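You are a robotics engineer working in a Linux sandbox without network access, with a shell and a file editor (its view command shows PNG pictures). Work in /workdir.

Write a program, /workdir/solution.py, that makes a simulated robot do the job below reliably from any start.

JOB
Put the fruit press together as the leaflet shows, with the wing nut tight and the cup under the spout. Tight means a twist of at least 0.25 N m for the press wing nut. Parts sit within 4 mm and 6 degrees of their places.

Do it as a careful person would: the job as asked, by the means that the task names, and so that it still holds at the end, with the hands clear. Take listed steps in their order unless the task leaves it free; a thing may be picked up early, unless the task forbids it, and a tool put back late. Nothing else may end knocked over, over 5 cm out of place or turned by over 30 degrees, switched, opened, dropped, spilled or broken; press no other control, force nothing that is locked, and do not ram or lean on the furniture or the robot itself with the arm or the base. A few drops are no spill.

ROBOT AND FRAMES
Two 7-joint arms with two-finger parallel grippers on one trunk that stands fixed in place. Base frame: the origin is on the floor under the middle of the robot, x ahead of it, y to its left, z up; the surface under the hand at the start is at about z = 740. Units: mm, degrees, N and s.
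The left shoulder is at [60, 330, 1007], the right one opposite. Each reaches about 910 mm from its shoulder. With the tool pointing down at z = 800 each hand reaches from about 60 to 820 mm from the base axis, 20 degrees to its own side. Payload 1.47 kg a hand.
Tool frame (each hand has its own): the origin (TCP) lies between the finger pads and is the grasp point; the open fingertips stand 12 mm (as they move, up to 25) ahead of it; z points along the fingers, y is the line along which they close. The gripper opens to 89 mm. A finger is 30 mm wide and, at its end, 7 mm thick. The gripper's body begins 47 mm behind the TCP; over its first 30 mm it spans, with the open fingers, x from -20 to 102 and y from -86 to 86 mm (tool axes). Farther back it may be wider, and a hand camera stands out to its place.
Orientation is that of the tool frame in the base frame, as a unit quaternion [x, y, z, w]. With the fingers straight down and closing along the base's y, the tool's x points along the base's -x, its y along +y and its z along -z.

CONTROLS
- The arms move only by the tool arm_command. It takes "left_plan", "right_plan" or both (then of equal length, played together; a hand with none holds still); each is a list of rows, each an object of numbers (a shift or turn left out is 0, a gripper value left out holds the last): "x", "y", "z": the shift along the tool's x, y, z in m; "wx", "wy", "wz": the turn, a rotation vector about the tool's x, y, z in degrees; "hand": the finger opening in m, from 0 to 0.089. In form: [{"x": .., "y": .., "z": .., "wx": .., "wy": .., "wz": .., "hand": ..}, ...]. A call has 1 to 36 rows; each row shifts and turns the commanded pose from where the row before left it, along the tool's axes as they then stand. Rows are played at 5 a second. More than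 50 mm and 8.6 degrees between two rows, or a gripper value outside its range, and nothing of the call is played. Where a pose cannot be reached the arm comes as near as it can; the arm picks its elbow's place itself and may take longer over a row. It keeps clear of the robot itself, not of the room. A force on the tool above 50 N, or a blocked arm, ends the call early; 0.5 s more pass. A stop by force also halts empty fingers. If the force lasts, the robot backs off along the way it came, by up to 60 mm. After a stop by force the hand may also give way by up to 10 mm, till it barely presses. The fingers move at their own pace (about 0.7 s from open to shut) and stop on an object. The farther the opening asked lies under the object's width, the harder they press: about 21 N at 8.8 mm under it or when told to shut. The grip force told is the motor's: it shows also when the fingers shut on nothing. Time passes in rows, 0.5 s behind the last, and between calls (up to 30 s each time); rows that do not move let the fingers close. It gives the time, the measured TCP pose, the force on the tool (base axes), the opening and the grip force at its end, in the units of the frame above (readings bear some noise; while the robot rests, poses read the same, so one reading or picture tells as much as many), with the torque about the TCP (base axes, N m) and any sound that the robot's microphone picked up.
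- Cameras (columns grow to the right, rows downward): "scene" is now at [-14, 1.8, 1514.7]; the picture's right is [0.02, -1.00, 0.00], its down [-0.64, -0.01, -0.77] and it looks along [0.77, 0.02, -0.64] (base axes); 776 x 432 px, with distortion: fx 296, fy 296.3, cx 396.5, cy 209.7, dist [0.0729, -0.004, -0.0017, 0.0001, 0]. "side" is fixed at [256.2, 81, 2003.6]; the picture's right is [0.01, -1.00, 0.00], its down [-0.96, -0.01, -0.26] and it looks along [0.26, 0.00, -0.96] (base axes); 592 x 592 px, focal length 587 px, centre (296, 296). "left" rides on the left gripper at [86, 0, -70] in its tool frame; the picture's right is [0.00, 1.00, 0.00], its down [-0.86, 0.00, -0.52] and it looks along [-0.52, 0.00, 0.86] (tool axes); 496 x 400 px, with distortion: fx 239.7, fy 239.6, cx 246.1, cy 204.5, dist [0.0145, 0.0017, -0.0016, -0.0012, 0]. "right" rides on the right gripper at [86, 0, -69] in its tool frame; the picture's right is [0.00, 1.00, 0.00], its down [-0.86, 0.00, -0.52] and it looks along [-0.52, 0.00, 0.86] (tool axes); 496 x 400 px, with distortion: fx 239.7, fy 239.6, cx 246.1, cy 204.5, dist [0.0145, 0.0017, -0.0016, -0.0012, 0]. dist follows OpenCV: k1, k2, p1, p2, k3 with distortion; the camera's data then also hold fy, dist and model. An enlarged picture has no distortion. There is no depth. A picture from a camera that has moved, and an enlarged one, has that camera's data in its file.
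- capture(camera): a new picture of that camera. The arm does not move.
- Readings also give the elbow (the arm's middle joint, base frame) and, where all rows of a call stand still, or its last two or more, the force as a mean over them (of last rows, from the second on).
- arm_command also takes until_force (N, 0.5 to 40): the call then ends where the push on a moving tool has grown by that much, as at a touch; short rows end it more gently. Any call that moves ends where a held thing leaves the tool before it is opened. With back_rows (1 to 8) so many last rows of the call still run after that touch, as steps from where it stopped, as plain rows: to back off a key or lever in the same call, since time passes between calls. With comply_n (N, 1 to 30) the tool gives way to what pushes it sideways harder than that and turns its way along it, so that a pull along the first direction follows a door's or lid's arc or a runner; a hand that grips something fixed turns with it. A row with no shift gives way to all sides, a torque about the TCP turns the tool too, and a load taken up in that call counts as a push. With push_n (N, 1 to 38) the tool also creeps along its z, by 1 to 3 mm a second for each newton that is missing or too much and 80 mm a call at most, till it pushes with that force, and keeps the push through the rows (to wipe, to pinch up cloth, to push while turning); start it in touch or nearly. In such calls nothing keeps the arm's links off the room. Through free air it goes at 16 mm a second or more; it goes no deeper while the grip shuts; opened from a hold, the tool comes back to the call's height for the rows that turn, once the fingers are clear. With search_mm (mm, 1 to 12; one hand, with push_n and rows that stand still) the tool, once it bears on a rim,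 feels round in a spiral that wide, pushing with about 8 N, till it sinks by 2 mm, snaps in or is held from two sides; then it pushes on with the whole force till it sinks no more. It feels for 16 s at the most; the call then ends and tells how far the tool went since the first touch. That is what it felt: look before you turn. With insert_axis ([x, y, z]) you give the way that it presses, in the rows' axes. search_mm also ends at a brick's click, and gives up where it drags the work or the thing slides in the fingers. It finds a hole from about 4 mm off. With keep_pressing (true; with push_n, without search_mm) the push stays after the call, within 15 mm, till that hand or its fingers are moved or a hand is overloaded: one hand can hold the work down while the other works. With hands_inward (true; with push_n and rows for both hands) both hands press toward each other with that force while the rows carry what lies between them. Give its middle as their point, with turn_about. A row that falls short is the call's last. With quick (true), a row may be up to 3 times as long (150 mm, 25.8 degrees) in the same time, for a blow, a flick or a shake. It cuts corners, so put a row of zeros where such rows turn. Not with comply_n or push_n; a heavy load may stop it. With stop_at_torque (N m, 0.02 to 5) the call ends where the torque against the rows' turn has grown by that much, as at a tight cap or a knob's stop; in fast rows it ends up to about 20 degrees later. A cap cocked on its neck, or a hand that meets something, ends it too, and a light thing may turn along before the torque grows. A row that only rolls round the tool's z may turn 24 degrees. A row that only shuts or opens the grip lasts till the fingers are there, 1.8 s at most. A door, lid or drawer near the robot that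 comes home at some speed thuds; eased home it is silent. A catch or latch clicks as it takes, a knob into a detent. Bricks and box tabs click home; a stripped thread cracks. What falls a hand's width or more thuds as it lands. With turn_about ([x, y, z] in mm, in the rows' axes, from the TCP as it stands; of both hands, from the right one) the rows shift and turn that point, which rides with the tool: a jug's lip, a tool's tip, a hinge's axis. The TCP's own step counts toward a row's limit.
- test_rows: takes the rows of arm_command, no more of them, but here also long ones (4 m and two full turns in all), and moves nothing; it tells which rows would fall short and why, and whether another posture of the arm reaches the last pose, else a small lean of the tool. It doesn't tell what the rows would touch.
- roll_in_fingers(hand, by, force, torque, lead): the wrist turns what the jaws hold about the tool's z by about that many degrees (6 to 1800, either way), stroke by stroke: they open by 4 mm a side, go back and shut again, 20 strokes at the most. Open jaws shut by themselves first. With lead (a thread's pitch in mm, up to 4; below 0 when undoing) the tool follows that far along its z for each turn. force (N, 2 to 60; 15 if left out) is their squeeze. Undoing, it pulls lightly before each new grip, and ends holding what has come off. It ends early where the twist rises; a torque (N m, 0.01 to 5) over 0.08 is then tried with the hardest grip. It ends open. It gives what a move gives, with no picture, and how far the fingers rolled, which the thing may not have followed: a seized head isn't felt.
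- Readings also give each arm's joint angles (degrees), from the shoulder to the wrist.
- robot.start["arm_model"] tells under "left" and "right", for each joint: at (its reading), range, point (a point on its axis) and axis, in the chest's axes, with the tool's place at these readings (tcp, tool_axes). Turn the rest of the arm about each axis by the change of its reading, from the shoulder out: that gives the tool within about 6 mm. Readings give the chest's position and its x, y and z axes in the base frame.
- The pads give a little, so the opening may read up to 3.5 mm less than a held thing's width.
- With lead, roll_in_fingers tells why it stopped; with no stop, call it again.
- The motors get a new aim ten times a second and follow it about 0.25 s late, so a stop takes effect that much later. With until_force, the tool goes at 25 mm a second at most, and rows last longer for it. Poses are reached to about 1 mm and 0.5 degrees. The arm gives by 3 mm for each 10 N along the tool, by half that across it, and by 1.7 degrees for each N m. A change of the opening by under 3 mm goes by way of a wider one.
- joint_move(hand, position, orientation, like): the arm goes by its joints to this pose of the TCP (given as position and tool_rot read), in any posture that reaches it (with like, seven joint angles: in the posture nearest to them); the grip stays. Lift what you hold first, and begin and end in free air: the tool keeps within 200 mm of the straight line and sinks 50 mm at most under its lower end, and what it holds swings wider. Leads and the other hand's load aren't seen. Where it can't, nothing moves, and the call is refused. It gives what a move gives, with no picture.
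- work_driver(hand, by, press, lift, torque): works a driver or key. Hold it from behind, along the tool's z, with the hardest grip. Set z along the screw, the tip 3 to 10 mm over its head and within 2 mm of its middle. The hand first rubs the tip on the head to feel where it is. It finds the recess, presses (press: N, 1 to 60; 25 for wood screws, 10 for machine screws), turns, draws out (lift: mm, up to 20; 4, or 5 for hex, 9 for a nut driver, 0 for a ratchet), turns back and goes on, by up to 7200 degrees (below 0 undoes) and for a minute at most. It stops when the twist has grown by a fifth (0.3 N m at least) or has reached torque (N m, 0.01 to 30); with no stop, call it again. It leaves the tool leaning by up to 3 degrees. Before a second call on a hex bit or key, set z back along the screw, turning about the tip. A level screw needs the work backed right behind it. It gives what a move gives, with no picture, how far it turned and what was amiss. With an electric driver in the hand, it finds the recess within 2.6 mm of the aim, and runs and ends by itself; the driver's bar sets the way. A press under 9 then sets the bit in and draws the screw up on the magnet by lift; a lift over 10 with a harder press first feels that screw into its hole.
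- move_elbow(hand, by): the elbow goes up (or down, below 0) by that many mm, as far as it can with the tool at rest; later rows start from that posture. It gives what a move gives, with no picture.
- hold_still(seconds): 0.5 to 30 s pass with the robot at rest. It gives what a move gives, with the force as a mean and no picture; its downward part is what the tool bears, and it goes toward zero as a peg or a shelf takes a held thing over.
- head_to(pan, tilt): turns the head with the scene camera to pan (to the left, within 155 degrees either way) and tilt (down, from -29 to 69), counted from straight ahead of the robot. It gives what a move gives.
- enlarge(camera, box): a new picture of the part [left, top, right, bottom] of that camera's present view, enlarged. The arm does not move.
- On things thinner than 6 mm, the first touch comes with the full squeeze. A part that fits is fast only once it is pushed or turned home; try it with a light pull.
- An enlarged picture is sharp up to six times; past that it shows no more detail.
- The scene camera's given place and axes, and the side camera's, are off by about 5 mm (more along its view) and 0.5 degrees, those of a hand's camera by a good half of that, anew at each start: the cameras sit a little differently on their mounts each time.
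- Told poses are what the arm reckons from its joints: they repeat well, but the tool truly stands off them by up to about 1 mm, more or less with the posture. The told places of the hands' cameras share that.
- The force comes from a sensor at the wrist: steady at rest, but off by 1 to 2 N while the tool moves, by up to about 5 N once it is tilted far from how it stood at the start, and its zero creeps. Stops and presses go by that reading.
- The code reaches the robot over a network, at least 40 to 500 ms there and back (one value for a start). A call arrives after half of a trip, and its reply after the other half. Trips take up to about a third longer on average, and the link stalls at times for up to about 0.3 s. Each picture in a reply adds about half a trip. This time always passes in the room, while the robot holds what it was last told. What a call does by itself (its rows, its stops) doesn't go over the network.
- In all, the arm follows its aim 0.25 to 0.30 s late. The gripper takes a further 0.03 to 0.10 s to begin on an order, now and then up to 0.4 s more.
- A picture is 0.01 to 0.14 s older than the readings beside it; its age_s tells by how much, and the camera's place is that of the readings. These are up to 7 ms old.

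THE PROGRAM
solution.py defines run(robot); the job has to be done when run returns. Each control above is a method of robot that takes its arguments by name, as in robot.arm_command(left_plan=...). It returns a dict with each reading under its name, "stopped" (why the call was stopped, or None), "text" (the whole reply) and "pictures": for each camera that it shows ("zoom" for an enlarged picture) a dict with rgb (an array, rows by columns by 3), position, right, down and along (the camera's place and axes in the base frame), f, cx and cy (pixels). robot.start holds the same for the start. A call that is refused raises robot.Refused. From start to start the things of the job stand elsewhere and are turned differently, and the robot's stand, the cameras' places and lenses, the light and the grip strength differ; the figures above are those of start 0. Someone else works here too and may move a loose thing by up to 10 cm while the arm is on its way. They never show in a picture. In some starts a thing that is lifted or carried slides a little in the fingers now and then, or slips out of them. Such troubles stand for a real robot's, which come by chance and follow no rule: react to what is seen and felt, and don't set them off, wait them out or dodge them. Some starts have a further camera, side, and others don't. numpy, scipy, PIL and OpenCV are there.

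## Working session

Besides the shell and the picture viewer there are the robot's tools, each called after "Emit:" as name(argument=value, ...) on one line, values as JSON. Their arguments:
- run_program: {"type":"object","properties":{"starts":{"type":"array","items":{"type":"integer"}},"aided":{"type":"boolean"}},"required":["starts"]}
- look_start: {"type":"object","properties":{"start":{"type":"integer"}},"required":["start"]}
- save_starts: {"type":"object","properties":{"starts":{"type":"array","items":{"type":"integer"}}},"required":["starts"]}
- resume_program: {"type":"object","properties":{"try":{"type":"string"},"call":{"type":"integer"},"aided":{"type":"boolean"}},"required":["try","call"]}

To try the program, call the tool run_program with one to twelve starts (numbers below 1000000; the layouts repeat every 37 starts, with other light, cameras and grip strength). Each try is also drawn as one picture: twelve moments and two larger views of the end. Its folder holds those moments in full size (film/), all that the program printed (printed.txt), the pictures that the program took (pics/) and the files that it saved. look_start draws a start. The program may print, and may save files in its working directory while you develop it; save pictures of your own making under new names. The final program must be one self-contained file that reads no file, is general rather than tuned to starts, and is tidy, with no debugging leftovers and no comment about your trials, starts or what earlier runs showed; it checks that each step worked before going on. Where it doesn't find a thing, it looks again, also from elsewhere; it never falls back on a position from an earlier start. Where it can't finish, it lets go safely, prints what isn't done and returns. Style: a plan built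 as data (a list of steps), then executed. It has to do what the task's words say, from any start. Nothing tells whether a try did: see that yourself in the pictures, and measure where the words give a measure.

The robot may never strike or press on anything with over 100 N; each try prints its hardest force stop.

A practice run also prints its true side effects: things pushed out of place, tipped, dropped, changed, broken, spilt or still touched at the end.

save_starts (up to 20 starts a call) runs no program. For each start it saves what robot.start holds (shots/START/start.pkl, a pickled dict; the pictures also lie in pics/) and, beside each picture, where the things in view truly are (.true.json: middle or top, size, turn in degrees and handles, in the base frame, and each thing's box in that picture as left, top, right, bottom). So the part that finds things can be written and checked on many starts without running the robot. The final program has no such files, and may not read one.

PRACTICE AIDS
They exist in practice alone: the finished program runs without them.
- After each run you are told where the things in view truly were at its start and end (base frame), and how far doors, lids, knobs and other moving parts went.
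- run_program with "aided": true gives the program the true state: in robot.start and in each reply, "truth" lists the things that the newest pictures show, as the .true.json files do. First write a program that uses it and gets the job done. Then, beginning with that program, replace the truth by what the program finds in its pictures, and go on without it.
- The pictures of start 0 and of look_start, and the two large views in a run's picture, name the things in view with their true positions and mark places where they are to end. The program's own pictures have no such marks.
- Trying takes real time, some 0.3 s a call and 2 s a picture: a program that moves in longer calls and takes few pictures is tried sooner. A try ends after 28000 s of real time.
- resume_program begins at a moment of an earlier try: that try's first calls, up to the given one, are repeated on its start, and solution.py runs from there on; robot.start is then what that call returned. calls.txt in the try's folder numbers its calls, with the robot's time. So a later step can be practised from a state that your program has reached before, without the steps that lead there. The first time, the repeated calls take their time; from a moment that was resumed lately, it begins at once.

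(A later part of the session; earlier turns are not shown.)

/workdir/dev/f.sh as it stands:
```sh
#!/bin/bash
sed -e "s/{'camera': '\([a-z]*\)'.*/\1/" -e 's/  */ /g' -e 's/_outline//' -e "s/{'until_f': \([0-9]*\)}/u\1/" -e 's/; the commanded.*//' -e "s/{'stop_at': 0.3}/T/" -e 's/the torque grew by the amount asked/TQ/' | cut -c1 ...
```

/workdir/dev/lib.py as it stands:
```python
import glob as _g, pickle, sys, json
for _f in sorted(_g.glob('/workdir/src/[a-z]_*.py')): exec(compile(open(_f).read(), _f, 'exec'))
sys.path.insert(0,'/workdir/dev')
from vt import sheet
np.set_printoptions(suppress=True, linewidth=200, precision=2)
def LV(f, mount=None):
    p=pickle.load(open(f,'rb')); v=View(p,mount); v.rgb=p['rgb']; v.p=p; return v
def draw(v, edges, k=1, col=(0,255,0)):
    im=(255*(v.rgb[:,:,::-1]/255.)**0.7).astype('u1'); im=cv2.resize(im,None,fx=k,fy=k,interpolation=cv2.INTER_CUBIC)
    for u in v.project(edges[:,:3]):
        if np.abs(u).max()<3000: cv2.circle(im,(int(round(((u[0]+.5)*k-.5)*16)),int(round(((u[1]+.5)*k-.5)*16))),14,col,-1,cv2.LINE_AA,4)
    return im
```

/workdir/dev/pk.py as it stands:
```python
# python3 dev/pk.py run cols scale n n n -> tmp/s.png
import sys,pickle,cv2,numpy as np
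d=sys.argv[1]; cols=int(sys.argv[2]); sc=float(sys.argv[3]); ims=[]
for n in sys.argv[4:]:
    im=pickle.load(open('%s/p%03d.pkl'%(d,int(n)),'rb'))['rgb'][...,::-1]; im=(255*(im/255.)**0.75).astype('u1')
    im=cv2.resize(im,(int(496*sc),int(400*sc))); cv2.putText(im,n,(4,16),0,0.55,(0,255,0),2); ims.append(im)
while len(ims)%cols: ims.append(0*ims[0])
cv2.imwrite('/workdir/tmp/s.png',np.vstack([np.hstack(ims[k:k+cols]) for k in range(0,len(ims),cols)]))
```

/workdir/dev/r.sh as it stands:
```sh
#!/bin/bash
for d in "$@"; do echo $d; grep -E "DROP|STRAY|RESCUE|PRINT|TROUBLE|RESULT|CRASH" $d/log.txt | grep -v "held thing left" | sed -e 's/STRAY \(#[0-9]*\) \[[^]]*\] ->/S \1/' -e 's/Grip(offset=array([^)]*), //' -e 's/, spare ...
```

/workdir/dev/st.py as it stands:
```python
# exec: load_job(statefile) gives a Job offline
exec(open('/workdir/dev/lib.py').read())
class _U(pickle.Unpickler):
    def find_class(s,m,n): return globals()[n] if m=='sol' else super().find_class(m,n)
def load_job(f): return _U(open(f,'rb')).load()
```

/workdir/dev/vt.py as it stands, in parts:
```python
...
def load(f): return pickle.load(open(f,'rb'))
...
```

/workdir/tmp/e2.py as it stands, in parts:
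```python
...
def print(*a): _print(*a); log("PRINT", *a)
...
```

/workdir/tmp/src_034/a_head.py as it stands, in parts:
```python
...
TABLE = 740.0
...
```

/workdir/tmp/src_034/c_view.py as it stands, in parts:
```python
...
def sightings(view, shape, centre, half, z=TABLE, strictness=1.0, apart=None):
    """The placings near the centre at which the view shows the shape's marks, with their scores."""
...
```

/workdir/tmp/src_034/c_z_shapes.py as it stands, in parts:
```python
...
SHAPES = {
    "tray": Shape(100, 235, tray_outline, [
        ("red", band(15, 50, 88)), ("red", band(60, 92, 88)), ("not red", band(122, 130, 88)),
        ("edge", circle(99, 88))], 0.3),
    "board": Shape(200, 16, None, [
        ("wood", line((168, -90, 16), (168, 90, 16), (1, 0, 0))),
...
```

Emit:
run_program(starts=[39,48,78,79,9,45], aided=true)

```text
start 39: the program ran to its end; ended at 1501 s after 389 calls; force stops 0; side effects: none; picture: runs/036_start39/film.png
truly, at the start (base frame, mm): fruit press base middle [399.0, 249.0, 857.0], turned -90.0 degrees; press slat middle [369.0, 625.0, 803.0], turned -90.0 degrees; press slat middle [369.0, 565.0, 803.0], turned -90.0 degrees; press slat middle [369.0, 505.0, 803.0], turned -90.0 degrees; press slat middle [369.0, 445.0, 803.0], turned -90.0 degrees; press slat middle [435.0, 625.0, 803.0], turned -90.0 degrees; press slat middle [435.0, 565.0, 803.0], turned -90.0 degrees; press slat middle [435.0, 505.0, 803.0], turned -90.0 degrees; press slat middle [435.0, 445.0, 803.0], turned -90.0 degrees; press slat middle [501.0, 625.0, 803.0], turned -90.0 degrees; press slat middle [501.0, 565.0, 803.0], turned -90.0 degrees; press slat middle [501.0, 505.0, 803.0], turned -90.0 degrees; press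 slat middle [501.0, 445.0, 803.0], turned -90.0 degrees; pressing plate middle [347.0, -143.0, 760.0], turned 0.0 degrees; spacer block middle [310.0, 23.0, 755.0], turned -139.0 degrees; spacer block middle [582.0, 167.0, 755.0], turned -143.0 degrees
truly, at the end (base frame, mm): fruit press base middle [399.0, 249.0, 857.0], turned -90.0 degrees; press slat middle [369.0, 625.0, 803.0], turned -90.0 degrees; press slat middle [369.0, 565.0, 803.0], turned -90.0 degrees; press slat middle [369.0, 505.0, 803.0], turned -90.0 degrees; press slat middle [369.0, 445.0, 803.0], turned -90.0 degrees; press slat middle [435.0, 625.0, 803.0], turned -90.0 degrees; press slat middle [435.0, 565.0, 803.0], turned -90.0 degrees; press slat middle [435.0, 505.0, 803.0], turned -90.0 degrees; press slat middle [435.0, 445.0, 803.0], turned -90.0 degrees; press slat middle [501.0, 625.0, 803.0], turned -90.0 degrees; press slat middle [501.0, 565.0, 803.0], turned -90.0 degrees; press slat middle [501.0, 505.0, 803.0], turned -90.0 degrees; press slat middle [501.0, 445.0, 803.0], turned -90.0 degrees; pressing plate middle [400.0, 288.0, 836.0], turned -90.0 degrees; spacer block middle [400.0, 288.0, 871.0], turned 142.0 degrees; spacer block middle [524.0, 277.0, 765.0], turned -84.0 degrees
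put spacer 3 on the spindle: the left hand did not arrive: stopped in row 11 (left hand): the held thing left the tool; the commanded pose is now the measured one
put spacer 3 on the spindle: no spacer is at hand
put spacer 3 on the spindle: no spacer is at hand
put spacer 3 on the spindle: no spacer is at hand
CRASH put spacer 3 on the spindle IndexError('index 3 is out of bounds for axis 1 with size 0')

start 48: the program ran to its end; ended at 1787 s after 707 calls; force stops 0; side effects: none; picture: runs/036_start48/film.png
truly, at the start (base frame, mm): fruit press base middle [404.0, 124.0, 857.0], turned -89.0 degrees; press slat middle [330.0, 522.0, 803.0], turned -91.0 degrees; press slat middle [329.0, 462.0, 803.0], turned -91.0 degrees; press slat middle [328.0, 402.0, 803.0], turned -91.0 degrees; press slat middle [327.0, 342.0, 803.0], turned -91.0 degrees; press slat middle [396.0, 521.0, 803.0], turned -91.0 degrees; press slat middle [395.0, 461.0, 803.0], turned -91.0 degrees; press slat middle [394.0, 401.0, 803.0], turned -91.0 degrees; press slat middle [393.0, 341.0, 803.0], turned -91.0 degrees; press slat middle [462.0, 520.0, 803.0], turned -91.0 degrees; press slat middle [461.0, 460.0, 803.0], turned -91.0 degrees; press slat middle [460.0, 400.0, 803.0], turned -91.0 degrees; press slat middle [459.0, 340.0, 803.0], turned -91.0 degrees; pressing plate middle [369.0, -336.0, 760.0], turned -157.0 degrees; spacer block middle [233.0, 28.0, 755.0], turned 160.0 degrees; spacer block middle [461.0, -98.0, 755.0], turned 32.0 degrees
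truly, at the end (base frame, mm): fruit press base middle [404.0, 124.0, 857.0], turned -89.0 degrees; press slat middle [404.0, 92.0, 873.0], turned -179.0 degrees; press slat middle [463.0, 197.0, 873.0], turned 121.0 degrees; press slat middle [343.0, 126.0, 873.0], turned -59.0 degrees; press slat middle [369.0, 100.0, 873.0], turned 151.0 degrees; press slat middle [438.0, 223.0, 873.0], turned 151.0 degrees; press slat middle [473.0, 162.0, 873.0], turned 90.0 degrees; press slat middle [465.0, 128.0, 873.0], turned -119.0 degrees; press slat middle [439.0, 102.0, 873.0], turned -149.0 degrees; press slat middle [333.0, 161.0, 873.0], turned 91.0 degrees; press slat middle [343.0, 196.0, 873.0], turned -119.0 degrees; press slat middle [368.0, 222.0, 873.0], turned -149.0 degrees; press slat middle [403.0, 232.0, 873.0], turned -179.0 degrees; pressing plate middle [404.0, 162.0, 836.0], turned 167.0 degrees; spacer block middle [404.0, 162.0, 871.0], turned -149.0 degrees; spacer block middle [404.0, 161.0, 901.0], turned 142.0 degrees
put the pressing plate on the spindle: the right hand did not arrive: stopped in row 3 (right hand): the held thing left the tool; the commanded pose is now the measured one
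start the wing nut: the nut is not where it was
start the wing nut: the left hand did not arrive: it fell short
start the wing nut: the left hand did not arrive: it fell short
start the wing nut: the left hand did not arrive: it fell short
start the wing nut: the left hand did not arrive: it fell short
start the wing nut: the left hand did not arrive: it fell short
start the wing nut: the left hand did not arrive: it fell short
start the wing nut: the left hand did not arrive: it fell short
start the wing nut: the left hand did not arrive: it fell short
start the wing nut: the left hand did not arrive: it fell short
GAVE UP start the wing nut

start 78: the program ran to its end; ended at 886 s after 373 calls; force stops 0; side effects: none; picture: runs/036_start78/film.png
truly, at the start (base frame, mm): fruit press base middle [396.0, -292.0, 857.0], turned 86.0 degrees; press slat middle [441.0, 115.0, 803.0], turned -89.0 degrees; press slat middle [442.0, 55.0, 803.0], turned -89.0 degrees; press slat middle [442.0, -5.0, 803.0], turned -89.0 degrees; press slat middle [443.0, -65.0, 803.0], turned -89.0 degrees; press slat middle [507.0, 116.0, 803.0], turned -89.0 degrees; press slat middle [508.0, 56.0, 803.0], turned -89.0 degrees; press slat middle [508.0, -4.0, 803.0], turned -89.0 degrees; press slat middle [509.0, -64.0, 803.0], turned -89.0 degrees; press slat middle [573.0, 116.0, 803.0], turned -89.0 degrees; press slat middle [574.0, 56.0, 803.0], turned -89.0 degrees; press slat middle [574.0, -4.0, 803.0], turned -89.0 degrees; press slat middle [575.0, -64.0, 803.0], turned -89.0 degrees; pressing plate middle [281.0, -694.0, 760.0], turned 141.0 degrees; spacer block middle [406.0, -513.0, 755.0], turned -47.0 degrees; spacer block middle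 [421.0, -607.0, 755.0], turned -68.0 degrees
truly, at the end (base frame, mm): fruit press base middle [396.0, -292.0, 857.0], turned 86.0 degrees; press slat middle [390.0, -399.0, 873.0], turned 177.0 degrees; press slat middle [323.0, -325.0, 873.0], turned -94.0 degrees; press slat middle [362.0, -266.0, 873.0], turned -153.0 degrees; press slat middle [398.0, -259.0, 873.0], turned 177.0 degrees; press slat middle [463.0, -333.0, 873.0], turned -94.0 degrees; press slat middle [425.0, -392.0, 873.0], turned -153.0 degrees; press slat middle [330.0, -360.0, 873.0], turned 116.0 degrees; press slat middle [335.0, -291.0, 873.0], turned -123.0 degrees; press slat middle [432.0, -271.0, 873.0], turned 147.0 degrees; press slat middle [456.0, -298.0, 873.0], turned 117.0 degrees; press slat middle [451.0, -368.0, 873.0], turned -124.0 degrees; press slat middle [354.0, -388.0, 873.0], turned 146.0 degrees; pressing plate middle [394.0, -329.0, 836.0], turned -159.0 degrees; spacer block middle [394.0, -329.0, 901.0], turned -7.0 degrees; spacer block middle [393.0, -330.0, 931.0], turned -163.0 degrees
put spacer 3 on the spindle: the right hand did not arrive: stopped in row 9 (right hand): the held thing left the tool; the commanded pose is now the measured one

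start 79: the program ran to its end; ended at 942 s after 382 calls; force stops 0; side effects: none; picture: runs/036_start79/film.png
truly, at the start (base frame, mm): fruit press base middle [505.0, 147.0, 857.0], turned -89.0 degrees; press slat middle [435.0, 519.0, 803.0], turned -89.0 degrees; press slat middle [436.0, 459.0, 803.0], turned -89.0 degrees; press slat middle [437.0, 399.0, 803.0], turned -89.0 degrees; press slat middle [438.0, 339.0, 803.0], turned -89.0 degrees; press slat middle [501.0, 520.0, 803.0], turned -89.0 degrees; press slat middle [502.0, 460.0, 803.0], turned -89.0 degrees; press slat middle [503.0, 400.0, 803.0], turned -89.0 degrees; press slat middle [504.0, 340.0, 803.0], turned -89.0 degrees; press slat middle [567.0, 522.0, 803.0], turned -89.0 degrees; press slat middle [568.0, 462.0, 803.0], turned -89.0 degrees; press slat middle [569.0, 402.0, 803.0], turned -89.0 degrees; press slat middle [570.0, 342.0, 803.0], turned -89.0 degrees; pressing plate middle [402.0, -282.0, 760.0], turned 97.0 degrees; spacer block middle [334.0, 51.0, 755.0], turned 42.0 degrees; spacer block middle [496.0, -83.0, 755.0], turned -135.0 degrees
truly, at the end (base frame, mm): fruit press base middle [505.0, 148.0, 857.0], turned -89.0 degrees; press slat middle [575.0, 186.0, 873.0], turned 91.0 degrees; press slat middle [566.0, 151.0, 873.0], turned -119.0 degrees; press slat middle [541.0, 126.0, 873.0], turned -149.0 degrees; press slat middle [505.0, 115.0, 873.0], turned 1.0 degrees; press slat middle [469.0, 246.0, 873.0], turned -149.0 degrees; press slat middle [504.0, 255.0, 873.0], turned -179.0 degrees; press slat middle [539.0, 246.0, 873.0], turned 151.0 degrees; press slat middle [565.0, 221.0, 873.0], turned 121.0 degrees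; press slat middle [470.0, 125.0, 873.0], turned 151.0 degrees; press slat middle [445.0, 149.0, 873.0], turned 121.0 degrees; press slat middle [435.0, 184.0, 873.0], turned 91.0 degrees; press slat middle [444.0, 220.0, 873.0], turned -119.0 degrees; pressing plate middle [506.0, 185.0, 836.0], turned 31.0 degrees; spacer block middle [506.0, 185.0, 871.0], turned -98.0 degrees; spacer block middle [505.0, 184.0, 901.0], turned 135.0 degrees
put the pressing plate on the spindle: the plate has been moved
put the pressing plate on the spindle: the right hand did not arrive: stopped in row 9 (right hand): the held thing left the tool; the commanded pose is now the measured one

start 9: the program ran to its end; ended at 1092 s after 390 calls; force stops 0; side effects: none; picture: runs/036_start9/film.png
truly, at the start (base frame, mm): fruit press base middle [637.0, 9.0, 857.0], turned 165.0 degrees; press slat middle [642.0, 397.0, 803.0], turned -97.0 degrees; press slat middle [635.0, 338.0, 803.0], turned -97.0 degrees; press slat middle [628.0, 278.0, 803.0], turned -97.0 degrees; press slat middle [621.0, 218.0, 803.0], turned -97.0 degrees; press slat middle [707.0, 390.0, 803.0], turned -97.0 degrees; press slat middle [700.0, 330.0, 803.0], turned -97.0 degrees; press slat middle [694.0, 271.0, 803.0], turned -97.0 degrees; press slat middle [687.0, 211.0, 803.0], turned -97.0 degrees; press slat middle [773.0, 382.0, 803.0], turned -97.0 degrees; press slat middle [766.0, 323.0, 803.0], turned -97.0 degrees; press slat middle [759.0, 263.0, 803.0], turned -97.0 degrees; press slat middle [752.0, 203.0, 803.0], turned -97.0 degrees; pressing plate middle [555.0, -381.0, 760.0], turned -110.0 degrees; spacer block middle [418.0, -22.0, 755.0], turned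 69.0 degrees; spacer block middle [576.0, -222.0, 755.0], turned -92.0 degrees
truly, at the end (base frame, mm): fruit press base middle [637.0, 9.0, 857.0], turned 165.0 degrees; press slat middle [624.0, -51.0, 873.0], turned 135.0 degrees; press slat middle [605.0, -20.0, 873.0], turned 105.0 degrees; press slat middle [605.0, 17.0, 873.0], turned 75.0 degrees; press slat middle [723.0, -50.0, 873.0], turned -135.0 degrees; press slat middle [740.0, 17.0, 873.0], turned 105.0 degrees; press slat middle [741.0, -20.0, 873.0], turned 75.0 degrees; press slat middle [655.0, -69.0, 873.0], turned 165.0 degrees; press slat middle [691.0, -69.0, 873.0], turned -165.0 degrees; press slat middle [624.0, 49.0, 873.0], turned -135.0 degrees; press slat middle [655.0, 66.0, 873.0], turned -165.0 degrees; press slat middle [691.0, 66.0, 873.0], turned 165.0 degrees; press slat middle [722.0, 48.0, 873.0], turned -45.0 degrees; pressing plate middle [674.0, -1.0, 836.0], turned 40.0 degrees; spacer block middle [674.0, -1.0, 871.0], turned 18.0 degrees; spacer block middle [674.0, -1.0, 901.0], turned -152.0 degrees
fit the hoop over the slats: the right hand did not arrive: stopped in row 9 (right hand): the held thing left the tool; the commanded pose is now the measured one

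start 45: the program ran to its end; ended at 1080 s after 452 calls; force stops 0; side effects: none; picture: runs/036_start45/film.png
truly, at the start (base frame, mm): fruit press base middle [406.0, 164.0, 857.0], turned -91.0 degrees; press slat middle [465.0, 599.0, 803.0], turned -117.0 degrees; press slat middle [437.0, 546.0, 803.0], turned -117.0 degrees; press slat middle [410.0, 492.0, 803.0], turned -117.0 degrees; press slat middle [382.0, 439.0, 803.0], turned -117.0 degrees; press slat middle [523.0, 569.0, 803.0], turned -117.0 degrees; press slat middle [496.0, 515.0, 803.0], turned -117.0 degrees; press slat middle [468.0, 462.0, 803.0], turned -117.0 degrees; press slat middle [441.0, 409.0, 803.0], turned -117.0 degrees; press slat middle [582.0, 539.0, 803.0], turned -117.0 degrees; press slat middle [555.0, 485.0, 803.0], turned -117.0 degrees; press slat middle [527.0, 432.0, 803.0], turned -117.0 degrees; press slat middle [500.0, 379.0, 803.0], turned -117.0 degrees; pressing plate middle [419.0, -254.0, 760.0], turned -90.0 degrees; spacer block middle [562.0, -18.0, 755.0], turned -1.0 degrees; spacer block middle [395.0, -68.0, 755.0], turned 176.0 degrees
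truly, at the end (base frame, mm): fruit press base middle [406.0, 164.0, 857.0], turned -91.0 degrees; press slat middle [347.0, 238.0, 873.0], turned -121.0 degrees; press slat middle [468.0, 234.0, 873.0], turned 119.0 degrees; press slat middle [440.0, 140.0, 873.0], turned -151.0 degrees; press slat middle [405.0, 131.0, 873.0], turned 179.0 degrees; press slat middle [345.0, 167.0, 873.0], turned 119.0 degrees; press slat middle [409.0, 271.0, 873.0], turned 179.0 degrees; press slat middle [476.0, 199.0, 873.0], turned 89.0 degrees; press slat middle [466.0, 165.0, 873.0], turned -121.0 degrees; press slat middle [371.0, 141.0, 873.0], turned 149.0 degrees; press slat middle [336.0, 203.0, 873.0], turned 89.0 degrees; press slat middle [373.0, 263.0, 873.0], turned -151.0 degrees; press slat middle [443.0, 261.0, 873.0], turned 149.0 degrees; pressing plate middle [407.0, 202.0, 836.0], turned 60.0 degrees; spacer block middle [407.0, 201.0, 931.0], turned 28.0 degrees; spacer block middle [407.0, 201.0, 871.0], turned 136.0 degrees
stand slat 1 in its pocket: the slat slipped out of the fingers
put the washer on the spindle: the left hand did not arrive: stopped in row 11 (left hand): the held thing left the tool; the commanded pose is now the measured one
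slide the cup under the spout: the cup slipped out of the fingers
```

```bash
cd /workdir; grep -B3 -A8 "held thing left" runs/036_start39/log.txt | head -14 | dev/f.sh 170; dev/r.sh runs/036_start39 | head -30; tail -22 runs/036_start39/log.txt | cut -c1-160 | grep -v '^ *[~^]*$'
```

```text
 #78 t206 l n8 u4 p[581.0, 165.3, 766.4] e[-20.3 -0. -0.2] F[0.0, 0.4, 0.0] M[-0.07, 0.0, 0.0] w76.1 
 #79 t208 l n1 p[581.0, 164.9, 766.8] e[-20. -0. -0.2] F[0.1, 0.3, 0.2] M[-0.04, 0.01, 0.0] w52.1 
 #80 t210 l n3 p[580.9, 164.7, 811.8] e[-20. -0. -0.2] F[0.4, 0.5, -0.7] M[-0.07, 0.05, 0.0] w52.1 
 #81 t214 l n15 p[440.2, 259.4, 1012.0] e[-12.1 -0.8 -0. ] F[0.0, 0.3, 1.2] M[-0.06, -0.01, 0.0] w0.0 row 11: the held thing left the tool
PRINT put spacer 3 on the spindle: the left hand did not arrive: stopped in row 11 (left hand): the held thing left the tool
 #82 t215 l n1 p[440.1, 258.7, 1008.5] e[-12.3 -0.3 0. ] F[0.0, 0.2, -0.1] M[-0.03, -0.01, 0.0] w0.0 
 #83 t217 l n1 p[440.1, 258.7, 1008.5] e[-12.3 -0.3 0. ] F[-0.1, 0.3, 0.0] M[-0.05, -0.02, 0.0] w61.2 
 #84 t218 l n2 p[440.1, 258.7, 1008.5] e[-12.3 -0.3 0. ] F[0.1, 0.2, -0.3] M[-0.04, 0.01, 0.0] w61.2 
 #85 t220 l n2 u10 p[440.6, 259.3, 1012.1] e[-12.2 -1. 0.1] F[0.3, 0.4, -0.2] M[-0.06, 0.05, 0.0] w61.2 
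 #86 t221 l n3 p[398.9, 286.5, 1040.0] e[-7.2 0.1 -0.1] F[0.3, 0.4, -0.1] M[-0.07, 0.03, 0.01] w61.2 
 #87 enlarge left
 fit tray [399.1 286.3 740. 269.6 0. 0. ] moved [-0.1 0.1 0. -0. ] share 0.77
 #88 t227 l n16 p[440.7, 258.2, 1020.0] e[-125.6 -0.1 -0.3] F[0.1, 0.3, -0.1] M[-0.06, 0.0, 0.0] w88.8 
runs/036_start39
 S #99 [512 351 765 105 -12 89.7] 0.87 tilt 90 | truth spacer block [-0 -1 0.1] 90
 S #121 [540 361 764 -72 2 89.9] 0.88 tilt 90 | truth spacer block [-0 -1 -0.7] 90
 S #143 [540 349 764 -73 76 90.4] 0.91 tilt 90 | truth spacer block [-0 -0 -0.3] 90
 S #159 [539 310 764 -75 19 89 ] 0.94 tilt 89 | truth spacer block [-1 -0 -0.2] 90
PRINT put spacer 3 on the spindle: no spacer is at hand
 S #167 [539 310 764 -75 19 89.6] 0.81 tilt 90 | truth spacer block [-0 -0 0 ] 90
 S #190 [510 302 764 -74 41 -91.2] 0.94 tilt 91 | truth spacer block [-1 -1 -0.8] 90
 S #213 [508 328 765 100 35 90.3] 0.87 tilt 90 | truth spacer block [-1 -0 -0.1] 90
 S #229 [537 321 764 99 62 -89 ] 0.91 tilt 90 | truth spacer block [-0 -0 -0.6] 90
PRINT put spacer 3 on the spindle: no spacer is at hand
 S #265 [537 321 764 99 62 -88.8] 0.90 tilt 89 | truth spacer block [-0 -0 -0.4] 90
 S #281 [511 290 764 98 78 89.2] 0.90 tilt 90 | truth spacer block [-0 -1 -0.4] 90
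 S #304 [538 292 764 -79 48 89.7] 0.94 tilt 90 | truth spacer block [-0 -0 -0.6] 90
 S #320 [515 247 764 98 -12 90.2] 0.91 tilt 90 | truth spacer block [-0 -1 -0.8] 90
PRINT put spacer 3 on the spindle: no spacer is at hand
 S #356 [544 251 764 98 -13 -89.7] 0.90 tilt 90 | truth spacer block [-0 -1 -0.7] 90
 S #372 [511 256 765 98 10 90.2] 0.86 tilt 90 | truth spacer block [-0 -0 -0.5] 90
 S #389 [538 278 764 -83 -10 90.1] 0.87 tilt 90 | truth spacer block [-0 -0 -0.7] 90
PRINT CRASH put spacer 3 on the spindle IndexError('index 3 is out of bounds for axis 1 with size 0')
  File "solution.py", line 2323, in carry_out
    job.recover(attempt)
  File "solution.py", line 2069, in recover
    self.retrieve(part)
  File "solution.py", line 2097, in retrieve
    if not (self.hands.rescue(part) and (part := self.bench.parts[-1]).stray and self.bench.find_stray(part)):
  File "solution.py", line 1834, in rescue
    aside = not way and self.way_aside(part)
  File "solution.py", line 1815, in way_aside
    for drag in self.drags(part):
  File "solution.py", line 1795, in drags
    poses = arm.unwound([pose for pose in touches(tops) if (arm, pose[4]) not in self.tried])
  File "solution.py", line 956, in unwound
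    poses[:, 3] -= 360 * np.round(self.posture(poses).roll / 360)
IndexError: index 3 is out of bounds for axis 1 with size 0
```

```bash
cd /workdir && grep -A46 "== start the wing nut" runs/036_start48/log.txt | dev/f.sh 210; grep -c . runs/036_start48/log.txt; grep -B2 "PRINT start the wing nut: the left" runs/036_start48/log.txt | head -8 | dev/f.sh 330
```

```text
== start the wing nut
 #290 t706 r n5 p[358.0, 96.1, 1130.2] e[60. 0.1 -0.1] F[-0.1, 0.0, -0.1] M[-0.02, -0.02, 0.02] w65.2 
 #291 joint_move {'hand': 'right', 'position': [332.0, -457.0, 1200.0]}
 #292 joint_move {'hand': 'left', 'position': [205.0, -169.0, 1130.0]}
 #293 t715 l n8 p[207.8, -179.0, 877.5] e[-90.2 -0.2 0. ] F[0.0, 0.0, 0.2] M[0.0, 0.01, 0.0] w88.8 
 #294 enlarge left
 #295 capture left
 #296 t719 l n9 p[78.8, -63.6, 878.2] e[-90.2 -0.1 0.1] F[0.1, -0.2, 0.3] M[0.03, 0.02, 0.0] w88.8 
 #297 enlarge left
 #298 capture left
 #299 t723 l n13 p[79.1, -64.0, 877.9] e[-0. -0.2 0.1] F[0.2, -0.2, 0.1] M[0.03, 0.03, 0.0] w88.8 
 #300 enlarge left
 #301 capture left
PRINT start the wing nut: the nut is not where it was
 #302 t727 l n12 p[402.9, 162.4, 1039.7] e[-26.1 0. -0.4] F[-0.2, -0.4, -0.2] M[0.05, -0.02, 0.0] w88.8 
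 #303 enlarge left
 fit tray [403.1 161.3 740. 270.4 0. 0. ] moved [ 0.3 -0.3 0. -0.3] share 0.23
 #304 t729 l n4 p[402.4, 161.6, 1129.6] e[-26. 0.1 0.1] F[-0.1, -0.1, 0.0] M[0.02, -0.01, 0.0] w88.8 
 #305 joint_move {'hand': 'left', 'position': [187.0, 602.0, 1200.0]}
 #306 joint_move {'hand': 'right', 'position': [81.0, -31.0, 1130.0]}
 #307 t737 r n4 p[79.0, -64.6, 1020.4] e[-28.8 0.1 0.2] F[-0.4, -0.1, 0.1] M[0.01, -0.06, 0.03] w88.8 
 #308 capture right
 #309 t741 r n16 p[79.2, -64.4, 1020.6] e[85.8 0. 0. ] F[-0.5, 0.0, -0.3] M[-0.01, -0.06, 0.02] w88.8 
 #310 move_elbow {'hand': 'right', 'by': 200.0}
 #311 capture right
 #312 t746 r n16 p[78.7, -64.3, 1020.4] e[-159.3 -0.1 -0.1] F[-0.6, 0.2, 0.2] M[-0.04, -0.08, 0.02] w88.8 
 #313 move_elbow {'hand': 'right', 'by': 200.0}
 #314 capture right
 #315 t763 r n35 p[308.9, -64.7, 1020.0] e[-67.8 -0.2 -0.1] F[-0.5, 0.2, 0.2] M[-0.04, -0.06, 0.03] w88.8 
 #316 capture right
 #317 t768 r n16 p[308.8, -64.9, 1020.9] e[46.9 -0. -0.3] F[-0.1, -0.1, 0.2] M[0.0, -0.01, 0.02] w88.8 
 #318 capture right
 #319 t772 r n16 p[308.7, -64.5, 1020.4] e[161.9 0.2 -0. ] F[-0.4, -0.1, 0.1] M[0.0, -0.05, 0.02] w88.8 
 #320 capture right
 #321 t781 r n4 p[308.9, -64.9, 1130.4] e[161.8 0. 0. ] F[-0.5, -0.3, -0.3] M[0.04, -0.07, 0.02] w88.8 
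 #322 joint_move {'hand': 'right', 'position': [332.0, -457.0, 1200.0]}
 #323 joint_move {'hand': 'left', 'position': [230.0, 82.0, 1130.0]}
 #324 t789 l n5 p[193.6, 135.4, 1019.4] e[-170.5 -0.1 -0. ] F[0.0, -0.6, 0.1] M[0.08, 0.01, 0.01] w88.8 
 #325 capture left
 #326 t793 l n16 p[193.9, 134.6, 1019.4] e[-55.8 0. 0.3] F[0.1, 0.0, 0.4] M[0.01, 0.02, 0.01] w88.8 
 #327 move_elbow {'hand': 'left', 'by': 200.0}
 #328 capture left
 #329 t798 l n16 p[193.7, 135.0, 1019.6] e[59.5 0.1 -0.1] F[0.2, -0.3, 0.1] M[0.05, 0.03, 0.01] w88.8 
 #330 move_elbow {'hand': 'left', 'by': 200.0}
 #331 capture left
 #332 t816 l n36 p[-30.3, 135.5, 1019.5] e[136.3 0.1 0.1] F[0.1, -0.6, 0.1] M[0.09, 0.02, 0.01] w88.8 
 #333 t817 l n2 p[-36.1, 135.0, 1020.0] e[128.6 0. 0.1] F[0.1, -0.1, -0.4] M[0.03, 0.04, 0.01] w88.8 
844
 #344 t840 l n3 p[-61.9, 83.1, 1097.8] e[-1.3 0.3 -0. ] F[0.1, -0.3, -0.3] M[0.05, 0.03, 0.0] w88.8 ["left hand out of reach, approached as far as the arm can: row 1 (row 1: the arm would meet the robot's body; short by 20.0 mm and 0.0 degrees)"]
 #345 t841 l n3 p[-61.9, 83.1, 1097.8] e[-1.3 0.3 -0. ] F[0.2, -0.3, 0.0] M[0.05, 0.05, 0.0] w88.8 ["left hand out of reach, approached as far as the arm can: row 1 (row 1: the arm would meet the robot's body; short by 20.0 mm and 0.0 degrees)"]
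PRINT start the wing nut: the left hand did not arrive: it fell short
--
 #389 t953 l n2 p[-62.0, 81.8, 1099.2] e[-1. -0.1 0. ] F[0.0, 0.0, 0.1] M[0.01, 0.02, 0.01] w88.8 ["left hand out of reach, approached as far as the arm can: row 1 (row 1: the arm would meet the robot's body; short by 38.0 mm and 0.0 degrees)"]
 #390 t954 l n2 p[-62.0, 81.8, 1099.2] e[-1. -0.1 0. ] F[0.1, -0.5, 0.0] M[0.08, 0.02, 0.0] w88.8 ["left hand out of reach, approached as far as the arm can: row 1 (row 1: the arm would meet the robot's body; short by 39.0 mm and 0.0 degrees)"]
PRINT start the wing nut: the left hand did not arrive: it fell short
--
```

```bash
cd /workdir && grep -n "scene" runs/036_start48/log.txt | head -12 | cut -c1-80; dev/r.sh runs/036_start48 | head -5; python3 dev/pk.py runs/036_start48 3 0.85 $(grep "enlarge.*scene" runs/036_start48/log.txt | sed -n 2,3p | sed 's/ *#\([0-9]*\).*/\1/') 294 295 298 316
```

```text
7:  #6 capture {'camera': 'scene'}
8:  #7 enlarge {'camera': 'scene', 'box': [210, 172, 464, 314]}
41:  #28 capture {'camera': 'scene'}
42:  #29 enlarge {'camera': 'scene', 'box': [123, 113, 491, 318]}
43:  #30 enlarge {'camera': 'scene', 'box': [270, 157, 765, 432]}
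runs/036_start48
 S #65 [ 372 -332 739 72 -0 0.2] 0.83 tilt 0 | truth pressing plate [ 1 0 -0.5] 0
 S #276 [403 162 919 0 -0 -0.1] 0.97 tilt 0 | truth spacer block [-0 1 25.7] 0
PRINT start the wing nut: the nut is not where it was
PRINT start the wing nut: the left hand did not arrive: it fell short
```

View /workdir/tmp/s.png

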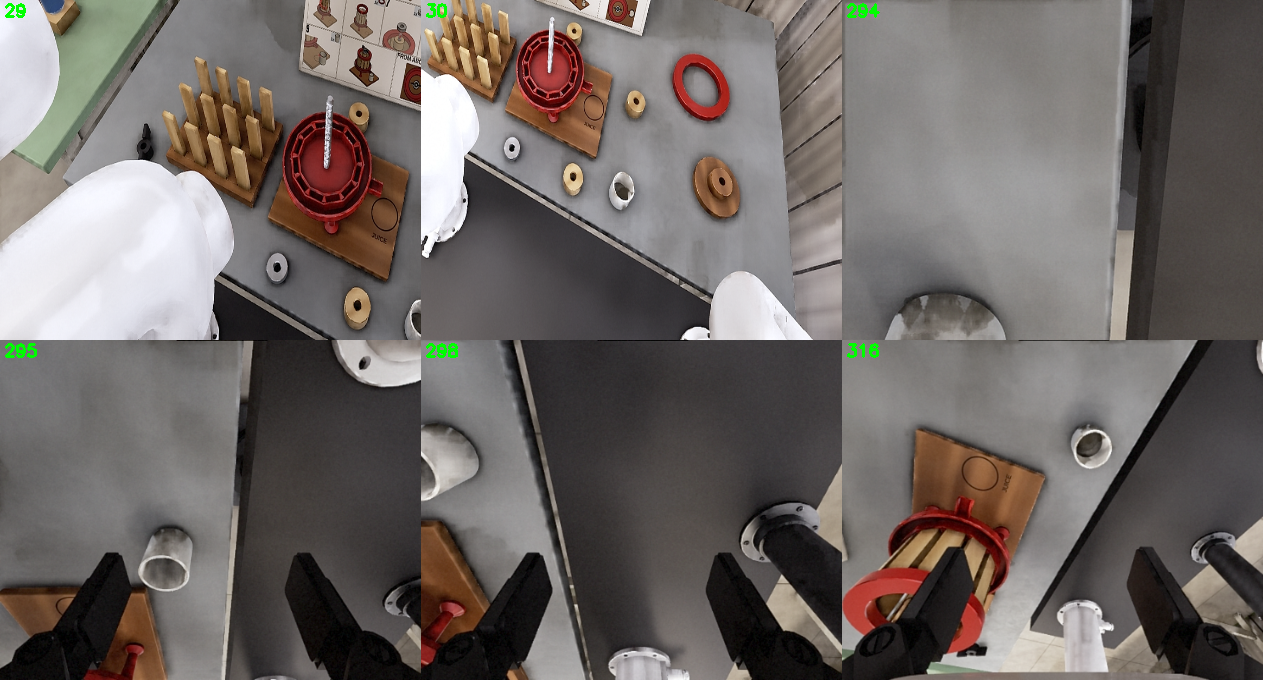

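```bash
cd /workdir && sed -n 207,275p src/c_view.py; sed -n 1,29p src/c_z_shapes.py;  sed -n 64,158p src/c_z_shapes.py; cat dev/surv.py
```

```text
def ramp(value, zero, one):
    return np.clip((value - zero) / (one - zero), 0, 1)


def layers_of(colours, surround, blur=0.7, faint=0.003):
    """From 0 to 1, how far each pixel has a colour or stands out from its surround; and its edges,
    as a vector at twice the angle of their normal."""
    warmth, redness = colours[..., 0] - colours[..., 2], colours[..., 0] - colours[..., 1]
    hue, light = redness / np.maximum(warmth, 0.1), colours.mean(-1)
    relief = light - cv2.blur(light, (round(surround),) * 2)
    red = ramp(redness, 0.4, 0.7) * ramp(hue, 0.65, 0.85)
    wood = ramp(warmth, 0.14, 0.28) * (1 - red)
    dx, dy = np.gradient(cv2.GaussianBlur(colours, (0, 0), blur), axis=(0, 1))
    power = dot(dx, dx) + dot(dy, dy) + faint
    return {"red": red, "wood": wood, "pale": wood * ramp(hue, 0.5, 0.4),
            "grey": ramp(np.ptp(colours, axis=-1), 0.45, 0.25),
            "dark": ramp(relief, -0.25, -0.65), "bright": ramp(relief, 0.03, 0.22),
            "square": (dot(dx, dx) - dot(dy, dy)) / power, "skew": 2 * dot(dx, dy) / power}


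class Plan:
    """A view redrawn from above at one height, as layers that marks can be slid over."""

    def __init__(self, view, centre, z, half, step):
        xs, ys = (np.arange(-reach, reach + step, step) for reach in np.broadcast_to(half, 2))
        self.points = np.stack(np.broadcast_arrays(centre[0] + xs[:, None], centre[1] + ys, z), -1)
        self.step = step
        self.seen = view.shows(self.points)
        self.layers = layers_of(view.colours(self.points, 0.5 * step / view.grain(at(centre, z))), 110 / step)

    def total(self, layer, marks, weights=1.0):
        """At each place, the sum of a layer over these marks, set off from that place."""
        if layer == "edge":
            double = 2 * np.radians(bearing(marks[:, 6:9]))
            return self.total("square", marks, np.cos(double)) + self.total("skew", marks, np.sin(double))
        values = 1 - self.layers[layer[4:]] if layer.startswith("not ") else self.layers[layer]
        cells = np.round(marks[:, :2] / self.step).astype(int)
        reach = np.abs(cells).max(0)
        kernel = np.zeros(2 * reach + 1, np.float32)
        np.add.at(kernel, tuple((cells + reach).T), weights)
        return cv2.filter2D((values * self.seen).astype(np.float32), -1, kernel, borderType=cv2.BORDER_CONSTANT)


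def sightings(view, shape, centre, half, z=TABLE, strictness=1.0, apart=None):
    """The placings near the centre at which the view shows the shape's marks, with their scores."""
    size = max(length(marks[:, :2]).max() for _, marks in shape.marks)
    step = max(2.0, size / 55)
    levels = {level for _, marks in shape.marks for level in marks[:, 2].round()}
    plans = {level: Plan(view, centre, z + level, np.add(half, size), step) for level in levels}
    scores = []
    for yaw in shape.yaws:
        score = 1.0
        for layer, marks in shape.marks:
            turned, heights = placed(marks, placing_of((0, 0), 0, yaw)), marks[:, 2].round()
            total = sum(plans[level].total(layer, turned[heights == level]) for level in set(heights))
            score = score * np.maximum(total / len(marks), 0)
        scores.append(score)
    points, best = next(iter(plans.values())).points[..., :2], np.max(scores, axis=0)
    best *= (np.abs(points - centre[:2]) <= half).all(-1)
    found = []
    while best.max() > strictness * shape.least_score:
        cell = np.unravel_index(best.argmax(), best.shape)
        yaw = shape.yaws[np.argmax([score[cell] for score in scores])]
        found.append((best[cell], placing_of(points[cell], z, yaw)))
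        best *= length(points - points[cell]) > (apart or 1.5 * shape.radius)
    return found


# ---------------------------------------------------------------------------- the things

@dataclass
class Shape:
    """A thing's size and looks: an outline to measure it by, marks (layer, points) to find it by."""
    radius: float
    height: float
    outline: Callable
    marks: list
    least_score: float
    yaws: Sequence = (0.0,)
    half: tuple = (0.0, 0.0)

    def extent(self, placing):
        """Points on the thing's outside."""
        rims = [rectangle(*self.half, z, corner=0, spacing=8) if any(self.half) else circle(self.radius, z)[::2]
                for z in np.linspace(0, self.height, 2 + int(self.height // 50))]
        return placed(np.vstack(rims), placing)[:, :3]

    def solid(self, placing):
        if np.any(placing[4:]):
            points = self.extent(placing)
            middle, sides, yaw = cv2.minAreaRect(points[:, :2].astype(np.float32))
            return Prism(middle, points[:, 2].max(), half=np.divide(sides, 2), yaw=yaw)
        radius = 0.0 if any(self.half) else self.radius
        return Prism(placing, placing[2] + self.height, radius, self.half, placing[3])

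def nut_outline(eye):
    hub, foot = circle(16.4, 24.3, LIGHTER, 2), circle(16.4, 0, LIGHTER, 2)
    edges = [averted(hub[np.abs(hub[:, 1]) > 9], eye), facing(foot[np.abs(foot[:, 1]) > 9], eye),
             circle(7.1, 24.3, LIGHTER, 1.5)]
    for z, seen in ((30.5, averted), (8.7, facing)):
        wings = rectangle(45.5, 4.5, z, LIGHTER, end_spacing=1.5)
        edges.append(seen(wings[np.abs(wings[:, 0]) > 20], eye))
    return np.vstack(edges)


def slat_outline(eye):
    sides = [line((14.5 * u, 5 * v, 60), (14.5 * u, 5 * v, 110), unit(np.array([u, v, 0.0])), spacing=5)
             for u in (1, -1) for v in (1, -1) if (u * eye[0] > 14.5) != (v * eye[1] > 5)]
    chamfer = rectangle(14.5, 5, 113.5, corner=1.5, spacing=2.5, end_spacing=0.9)
    chamfer = chamfer[dot(chamfer[:, 6:9] + UP, unit(eye - chamfer[:, :3])) > 0.25]
    return np.vstack([rectangle(13, 3.5, 115, corner=1.5, spacing=2.5, end_spacing=0.5), chamfer, *sides])


def rack_outline(eye):
    return np.vstack([averted(rectangle(120.8, 88.5, 19, GREYER), eye),
                      facing(rectangle(120.8, 88.5, 0, GREYER), eye)])


def ring_outline(eye):
    """The ring of pockets, the tray's rim and the spindle's tip, with the foot on the table."""
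    side = np.vstack([line((79.6, -17, 94.2), (79.6, 17, 94.2), (1, 0, 0), DARKER),
                      line((60.35, -12, 94.2), (60.35, 12, 94.2), (1, 0, 0), LIGHTER)])
    return np.vstack([*(placed(side, placing_of((0, 0), 0, 30 * k)) for k in range(12)),
                      circle(4.9, SPINDLE_TOP - TABLE, DARKER)])


def tray_outline(eye):
    return np.vstack([ring_outline(eye), averted(circle(100, 88.3, GREYER), eye)])


def leaflet_edges(grow, shade=ANY):
    heights = np.linspace(20, 240, 5)
    sides = [line((0.577 * z - 4, s * (211 + grow), z), (0.577 * z + 4, s * (211 + grow), z), (0, s, 0), shade)
             for z in heights for s in (1, -1)]
    ends = [line((0.577 * z, -200, z), (0.577 * z, 200, z), (s, 0, 0), shade, 25)
            for z, s in ((2 - grow, -1), (260 + grow, 1))]
    return np.vstack(sides + ends)


WING = line((20, 0, 24), (40, 0, 24), (0, 1, 0))
NUT_PLAN = nut_outline(1000 * UP) * [1, 1, 0, *[1] * 9] + [0, 0, 24, *[0] * 9]
BOARD_CENTRE = placing_of((37.5, 0), 0)
SHAPES = {
    "tray": Shape(100, 235, tray_outline, [
        ("red", band(15, 50, 88)), ("red", band(60, 92, 88)), ("not red", band(122, 130, 88)),
        ("edge", circle(99, 88))], 0.3),
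    "board": Shape(200, 16, None, [
        ("wood", line((168, -90, 16), (168, 90, 16), (1, 0, 0))),
        ("not wood", placed(rectangle(152, 115, 16), BOARD_CENTRE)),
        ("edge", placed(rectangle(142.5, 105, 16), BOARD_CENTRE))], 0.05, range(0, 360, 2)),
    "plate": Shape(57, 40, plate_outline, [
        ("wood", band(10, 50, 15)), ("not pale", band(10, 50, 15)), ("not wood", band(70, 76, 15)),
        ("edge", np.vstack([circle(57, 15), circle(25, 40), circle(7.5, 40)]))], 0.28),
    "spacer": Shape(26, 30, spacer_outline, [
        ("pale", band(12, 22, 30)), ("not bright", band(0, 4, 30)),
        ("edge", circle(26, 30)), ("edge", circle(8, 30))], 0.52),
    "hoop": Shape(83, 15, hoop_outline, [
        ("red", band(62, 79, 15)), ("not red", band(5, 38, 15)),
        ("edge", np.vstack([circle(83, 15), circle(58, 15)]))], 0.4),
    "washer": Shape(22.5, 12, washer_outline, [
        ("grey", band(10, 21, 12)), ("not dark", band(12, 19, 12)),
        ("edge", circle(22.3, 12)), ("edge", circle(8, 12))], 0.36),
    "cup": Shape(27, 52, cup_outline, [
        ("grey", band(5, 25, 52)), ("bright", circle(25.5, 52)),
        ("edge", np.vstack([circle(28, 52), circle(23, 52)]))], 0.55),
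    "mark": Shape(31, 0, mark_outline, [
        ("dark", circle(29.7, 0)), ("not dark", circle(24, 0)), ("wood", circle(24, 0))], 0.15),
    "nut": Shape(46, 32, nut_outline, [
        ("dark", band(4, 13, 24)), ("grey", band(4, 13, 24)),
        ("dark", WING), ("dark", placed(WING, placing_of((0, 0), 0, 180))),
        ("not dark", rectangle(58, 36, 24)), ("edge", NUT_PLAN)], 0.38, range(0, 180, 10), (46, 17)),
    "slat": Shape(15, 115, slat_outline, [], 1.0, half=(14.5, 5)),
    "rack": Shape(150, 22, rack_outline, [
        ("wood", np.vstack([rectangle(110, 78, 19), rectangle(60, 40, 19)])),
        ("not wood", rectangle(138, 106, 19)), ("edge", rectangle(121, 88.5, 19))],
        0.12, range(0, 180, 3), (121, 89)),
    "leaflet": Shape(230, 260, None, [
        ("bright", leaflet_edges(-8)), ("grey", leaflet_edges(-8)), ("not bright", leaflet_edges(10))],
        0.5, range(-21, 22, 3)),
}


def spot(views, shape, centre, half, z=TABLE, strictness=1.0):
    """The different placings at which the views show the shape, the clearest first."""
    found = []
    seen = [sighting for view in views for sighting in sightings(view, shape, centre, half, z, strictness)]
    for _, placing in sorted(seen, key=lambda sighting: -sighting[0]):
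        if all(length(placing[:2] - other[:2]) > 1.5 * shape.radius for other in found):
            found.append(placing)
    return found
# survey margins over all runs: python3 dev/surv.py [kinds]
exec(open('/workdir/dev/st.py').read())
import re,os
from multiprocessing import Pool
KINDS=sys.argv[1:] or ['plate','spacer','hoop','washer','nut','cup','rack']
def one(d):
    L=open(d+'/log.txt').read(); m=re.search(r'STATE (\d+)',L)
    if not m or 'resumed' in L or d[5:8] in('024','025'): return
    n=[int(k) for k in re.findall(r"#(\d+) enlarge \{'camera': 'scene'",L[:m.start()])][-2:]
    try: b=load_job(d+'/state_%s.pkl'%m.group(1)).bench
    except Exception as e: return
    V=[LV(d+'/p%03d.pkl'%k,b.head_mount) for k in n]; out=[]
    for kind in KINDS:
        true=[b.rack] if kind=='rack' else [p.placing for p in b.parts if p.kind==kind]
        S=[s for v in V for s in sightings(v,SHAPES[kind],b.press,b.TABLE_HALF,TABLE,0.3)]
        S=[s for s in S if kind=='rack' or not b.on_press(np.linspace(at(s[1],TABLE+SHAPES[kind].height),V[0].eye,80))]
        t=min([max([s for s,p in S if length((p-q)[:2])<25]+[0]) for q in true]+[9]); f=max([s for s,p in S if all(length((p-q)[:2])>=25 for q in true)]+[0])
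        out.append((t,f))
    return d[5:],out
with Pool(2) as P: R=[r for r in P.map(one,sorted(_g.glob('runs/0[2-9]*')),1) if r]
for k,kind in enumerate(KINDS):
    T=sorted((r[1][k][0],r[0]) for r in R); F=sorted(((r[1][k][1],r[0]) for r in R),reverse=True)
    print(kind,'thr',SHAPES[kind].least_score,'true',' '.join('%.2f(%s)'%(s,n[1:3]+n[9:]) for s,n in T[:7]),'med %.2f'%T[len(T)//2][0],'| false',' '.join('%.2f(%s)'%(s,n[1:3]+n[9:]) for s,n in F[:3]))
print(len(R))
```

```bash
cd /workdir && export OMP_NUM_THREADS=1; time python3 dev/surv.py nut washer cup; cat > tmp/q5.py <<'E'
exec(open('/workdir/dev/st.py').read())
d='runs/036_start48'; b=load_job(d+'/state_30.pkl').bench
V=[LV(d+'/p%03d.pkl'%k,b.head_mount) for k in (29,30)]
for v in V: print([(round(float(s),2),p[:4].round().tolist()) for s,p in sightings(v,SHAPES['nut'],b.press,b.TABLE_HALF,TABLE,0.2)][:5])
print(b.press,[(p.kind,p.placing[:2].round().tolist()) for p in b.parts if p.kind!='slat'])
LAY=pickle.load(open('/workdir/tmp/layouts.pkl','rb'))
for n,l in (LAY.items() if isinstance(LAY,dict) else enumerate(LAY)):
    P=np.array([p[:2] for k in ('plate','spacer','hoop','washer','nut','cup') for p in l[k]]); print(n,l['press'][:2].round(),'x',P[:,0].min().round(),P[:,0].max().round(),'rel',(P.min(0)-l['press'][:2]).round(),(P.max(0)-l['press'][:2]).round())
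E
python3 tmp/q5.py
```

```text
nut thr 0.38 true 0.00(2339) 0.00(3176) 0.00(3639) 0.00(3648) 0.29(2348) 0.41(2350) 0.45(3274) med 0.65 | false 0.37(3679) 0.36(3179) 0.31(3648)
washer thr 0.36 true 0.00(200) 0.00(210) 0.00(2974) 0.00(3274) 0.12(3182) 0.25(3645) 0.30(2345) med 0.66 | false 0.27(210) 0.27(3176) 0.27(2244)
cup thr 0.55 true 0.54(3648) 0.56(3678) 0.58(2678) 0.59(3182) 0.60(3645) 0.62(2348) 0.62(2345) med 0.84 | false 0.42(3648) 0.39(2675) 0.39(2350)
40
real	0m58.701s
user	1m54.004s
sys	0m1.303s
Traceback (most recent call last):
  File "/workdir/tmp/q5.py", line 2, in <module>
    d='runs/036_start48'; b=load_job(d+'/state_30.pkl').bench
                            ~~~~~~~~^^^^^^^^^^^^^^^^^^^
  File "<string>", line 5, in load_job
FileNotFoundError: [Errno 2] No such file or directory: 'runs/036_start48/state_30.pkl'
```

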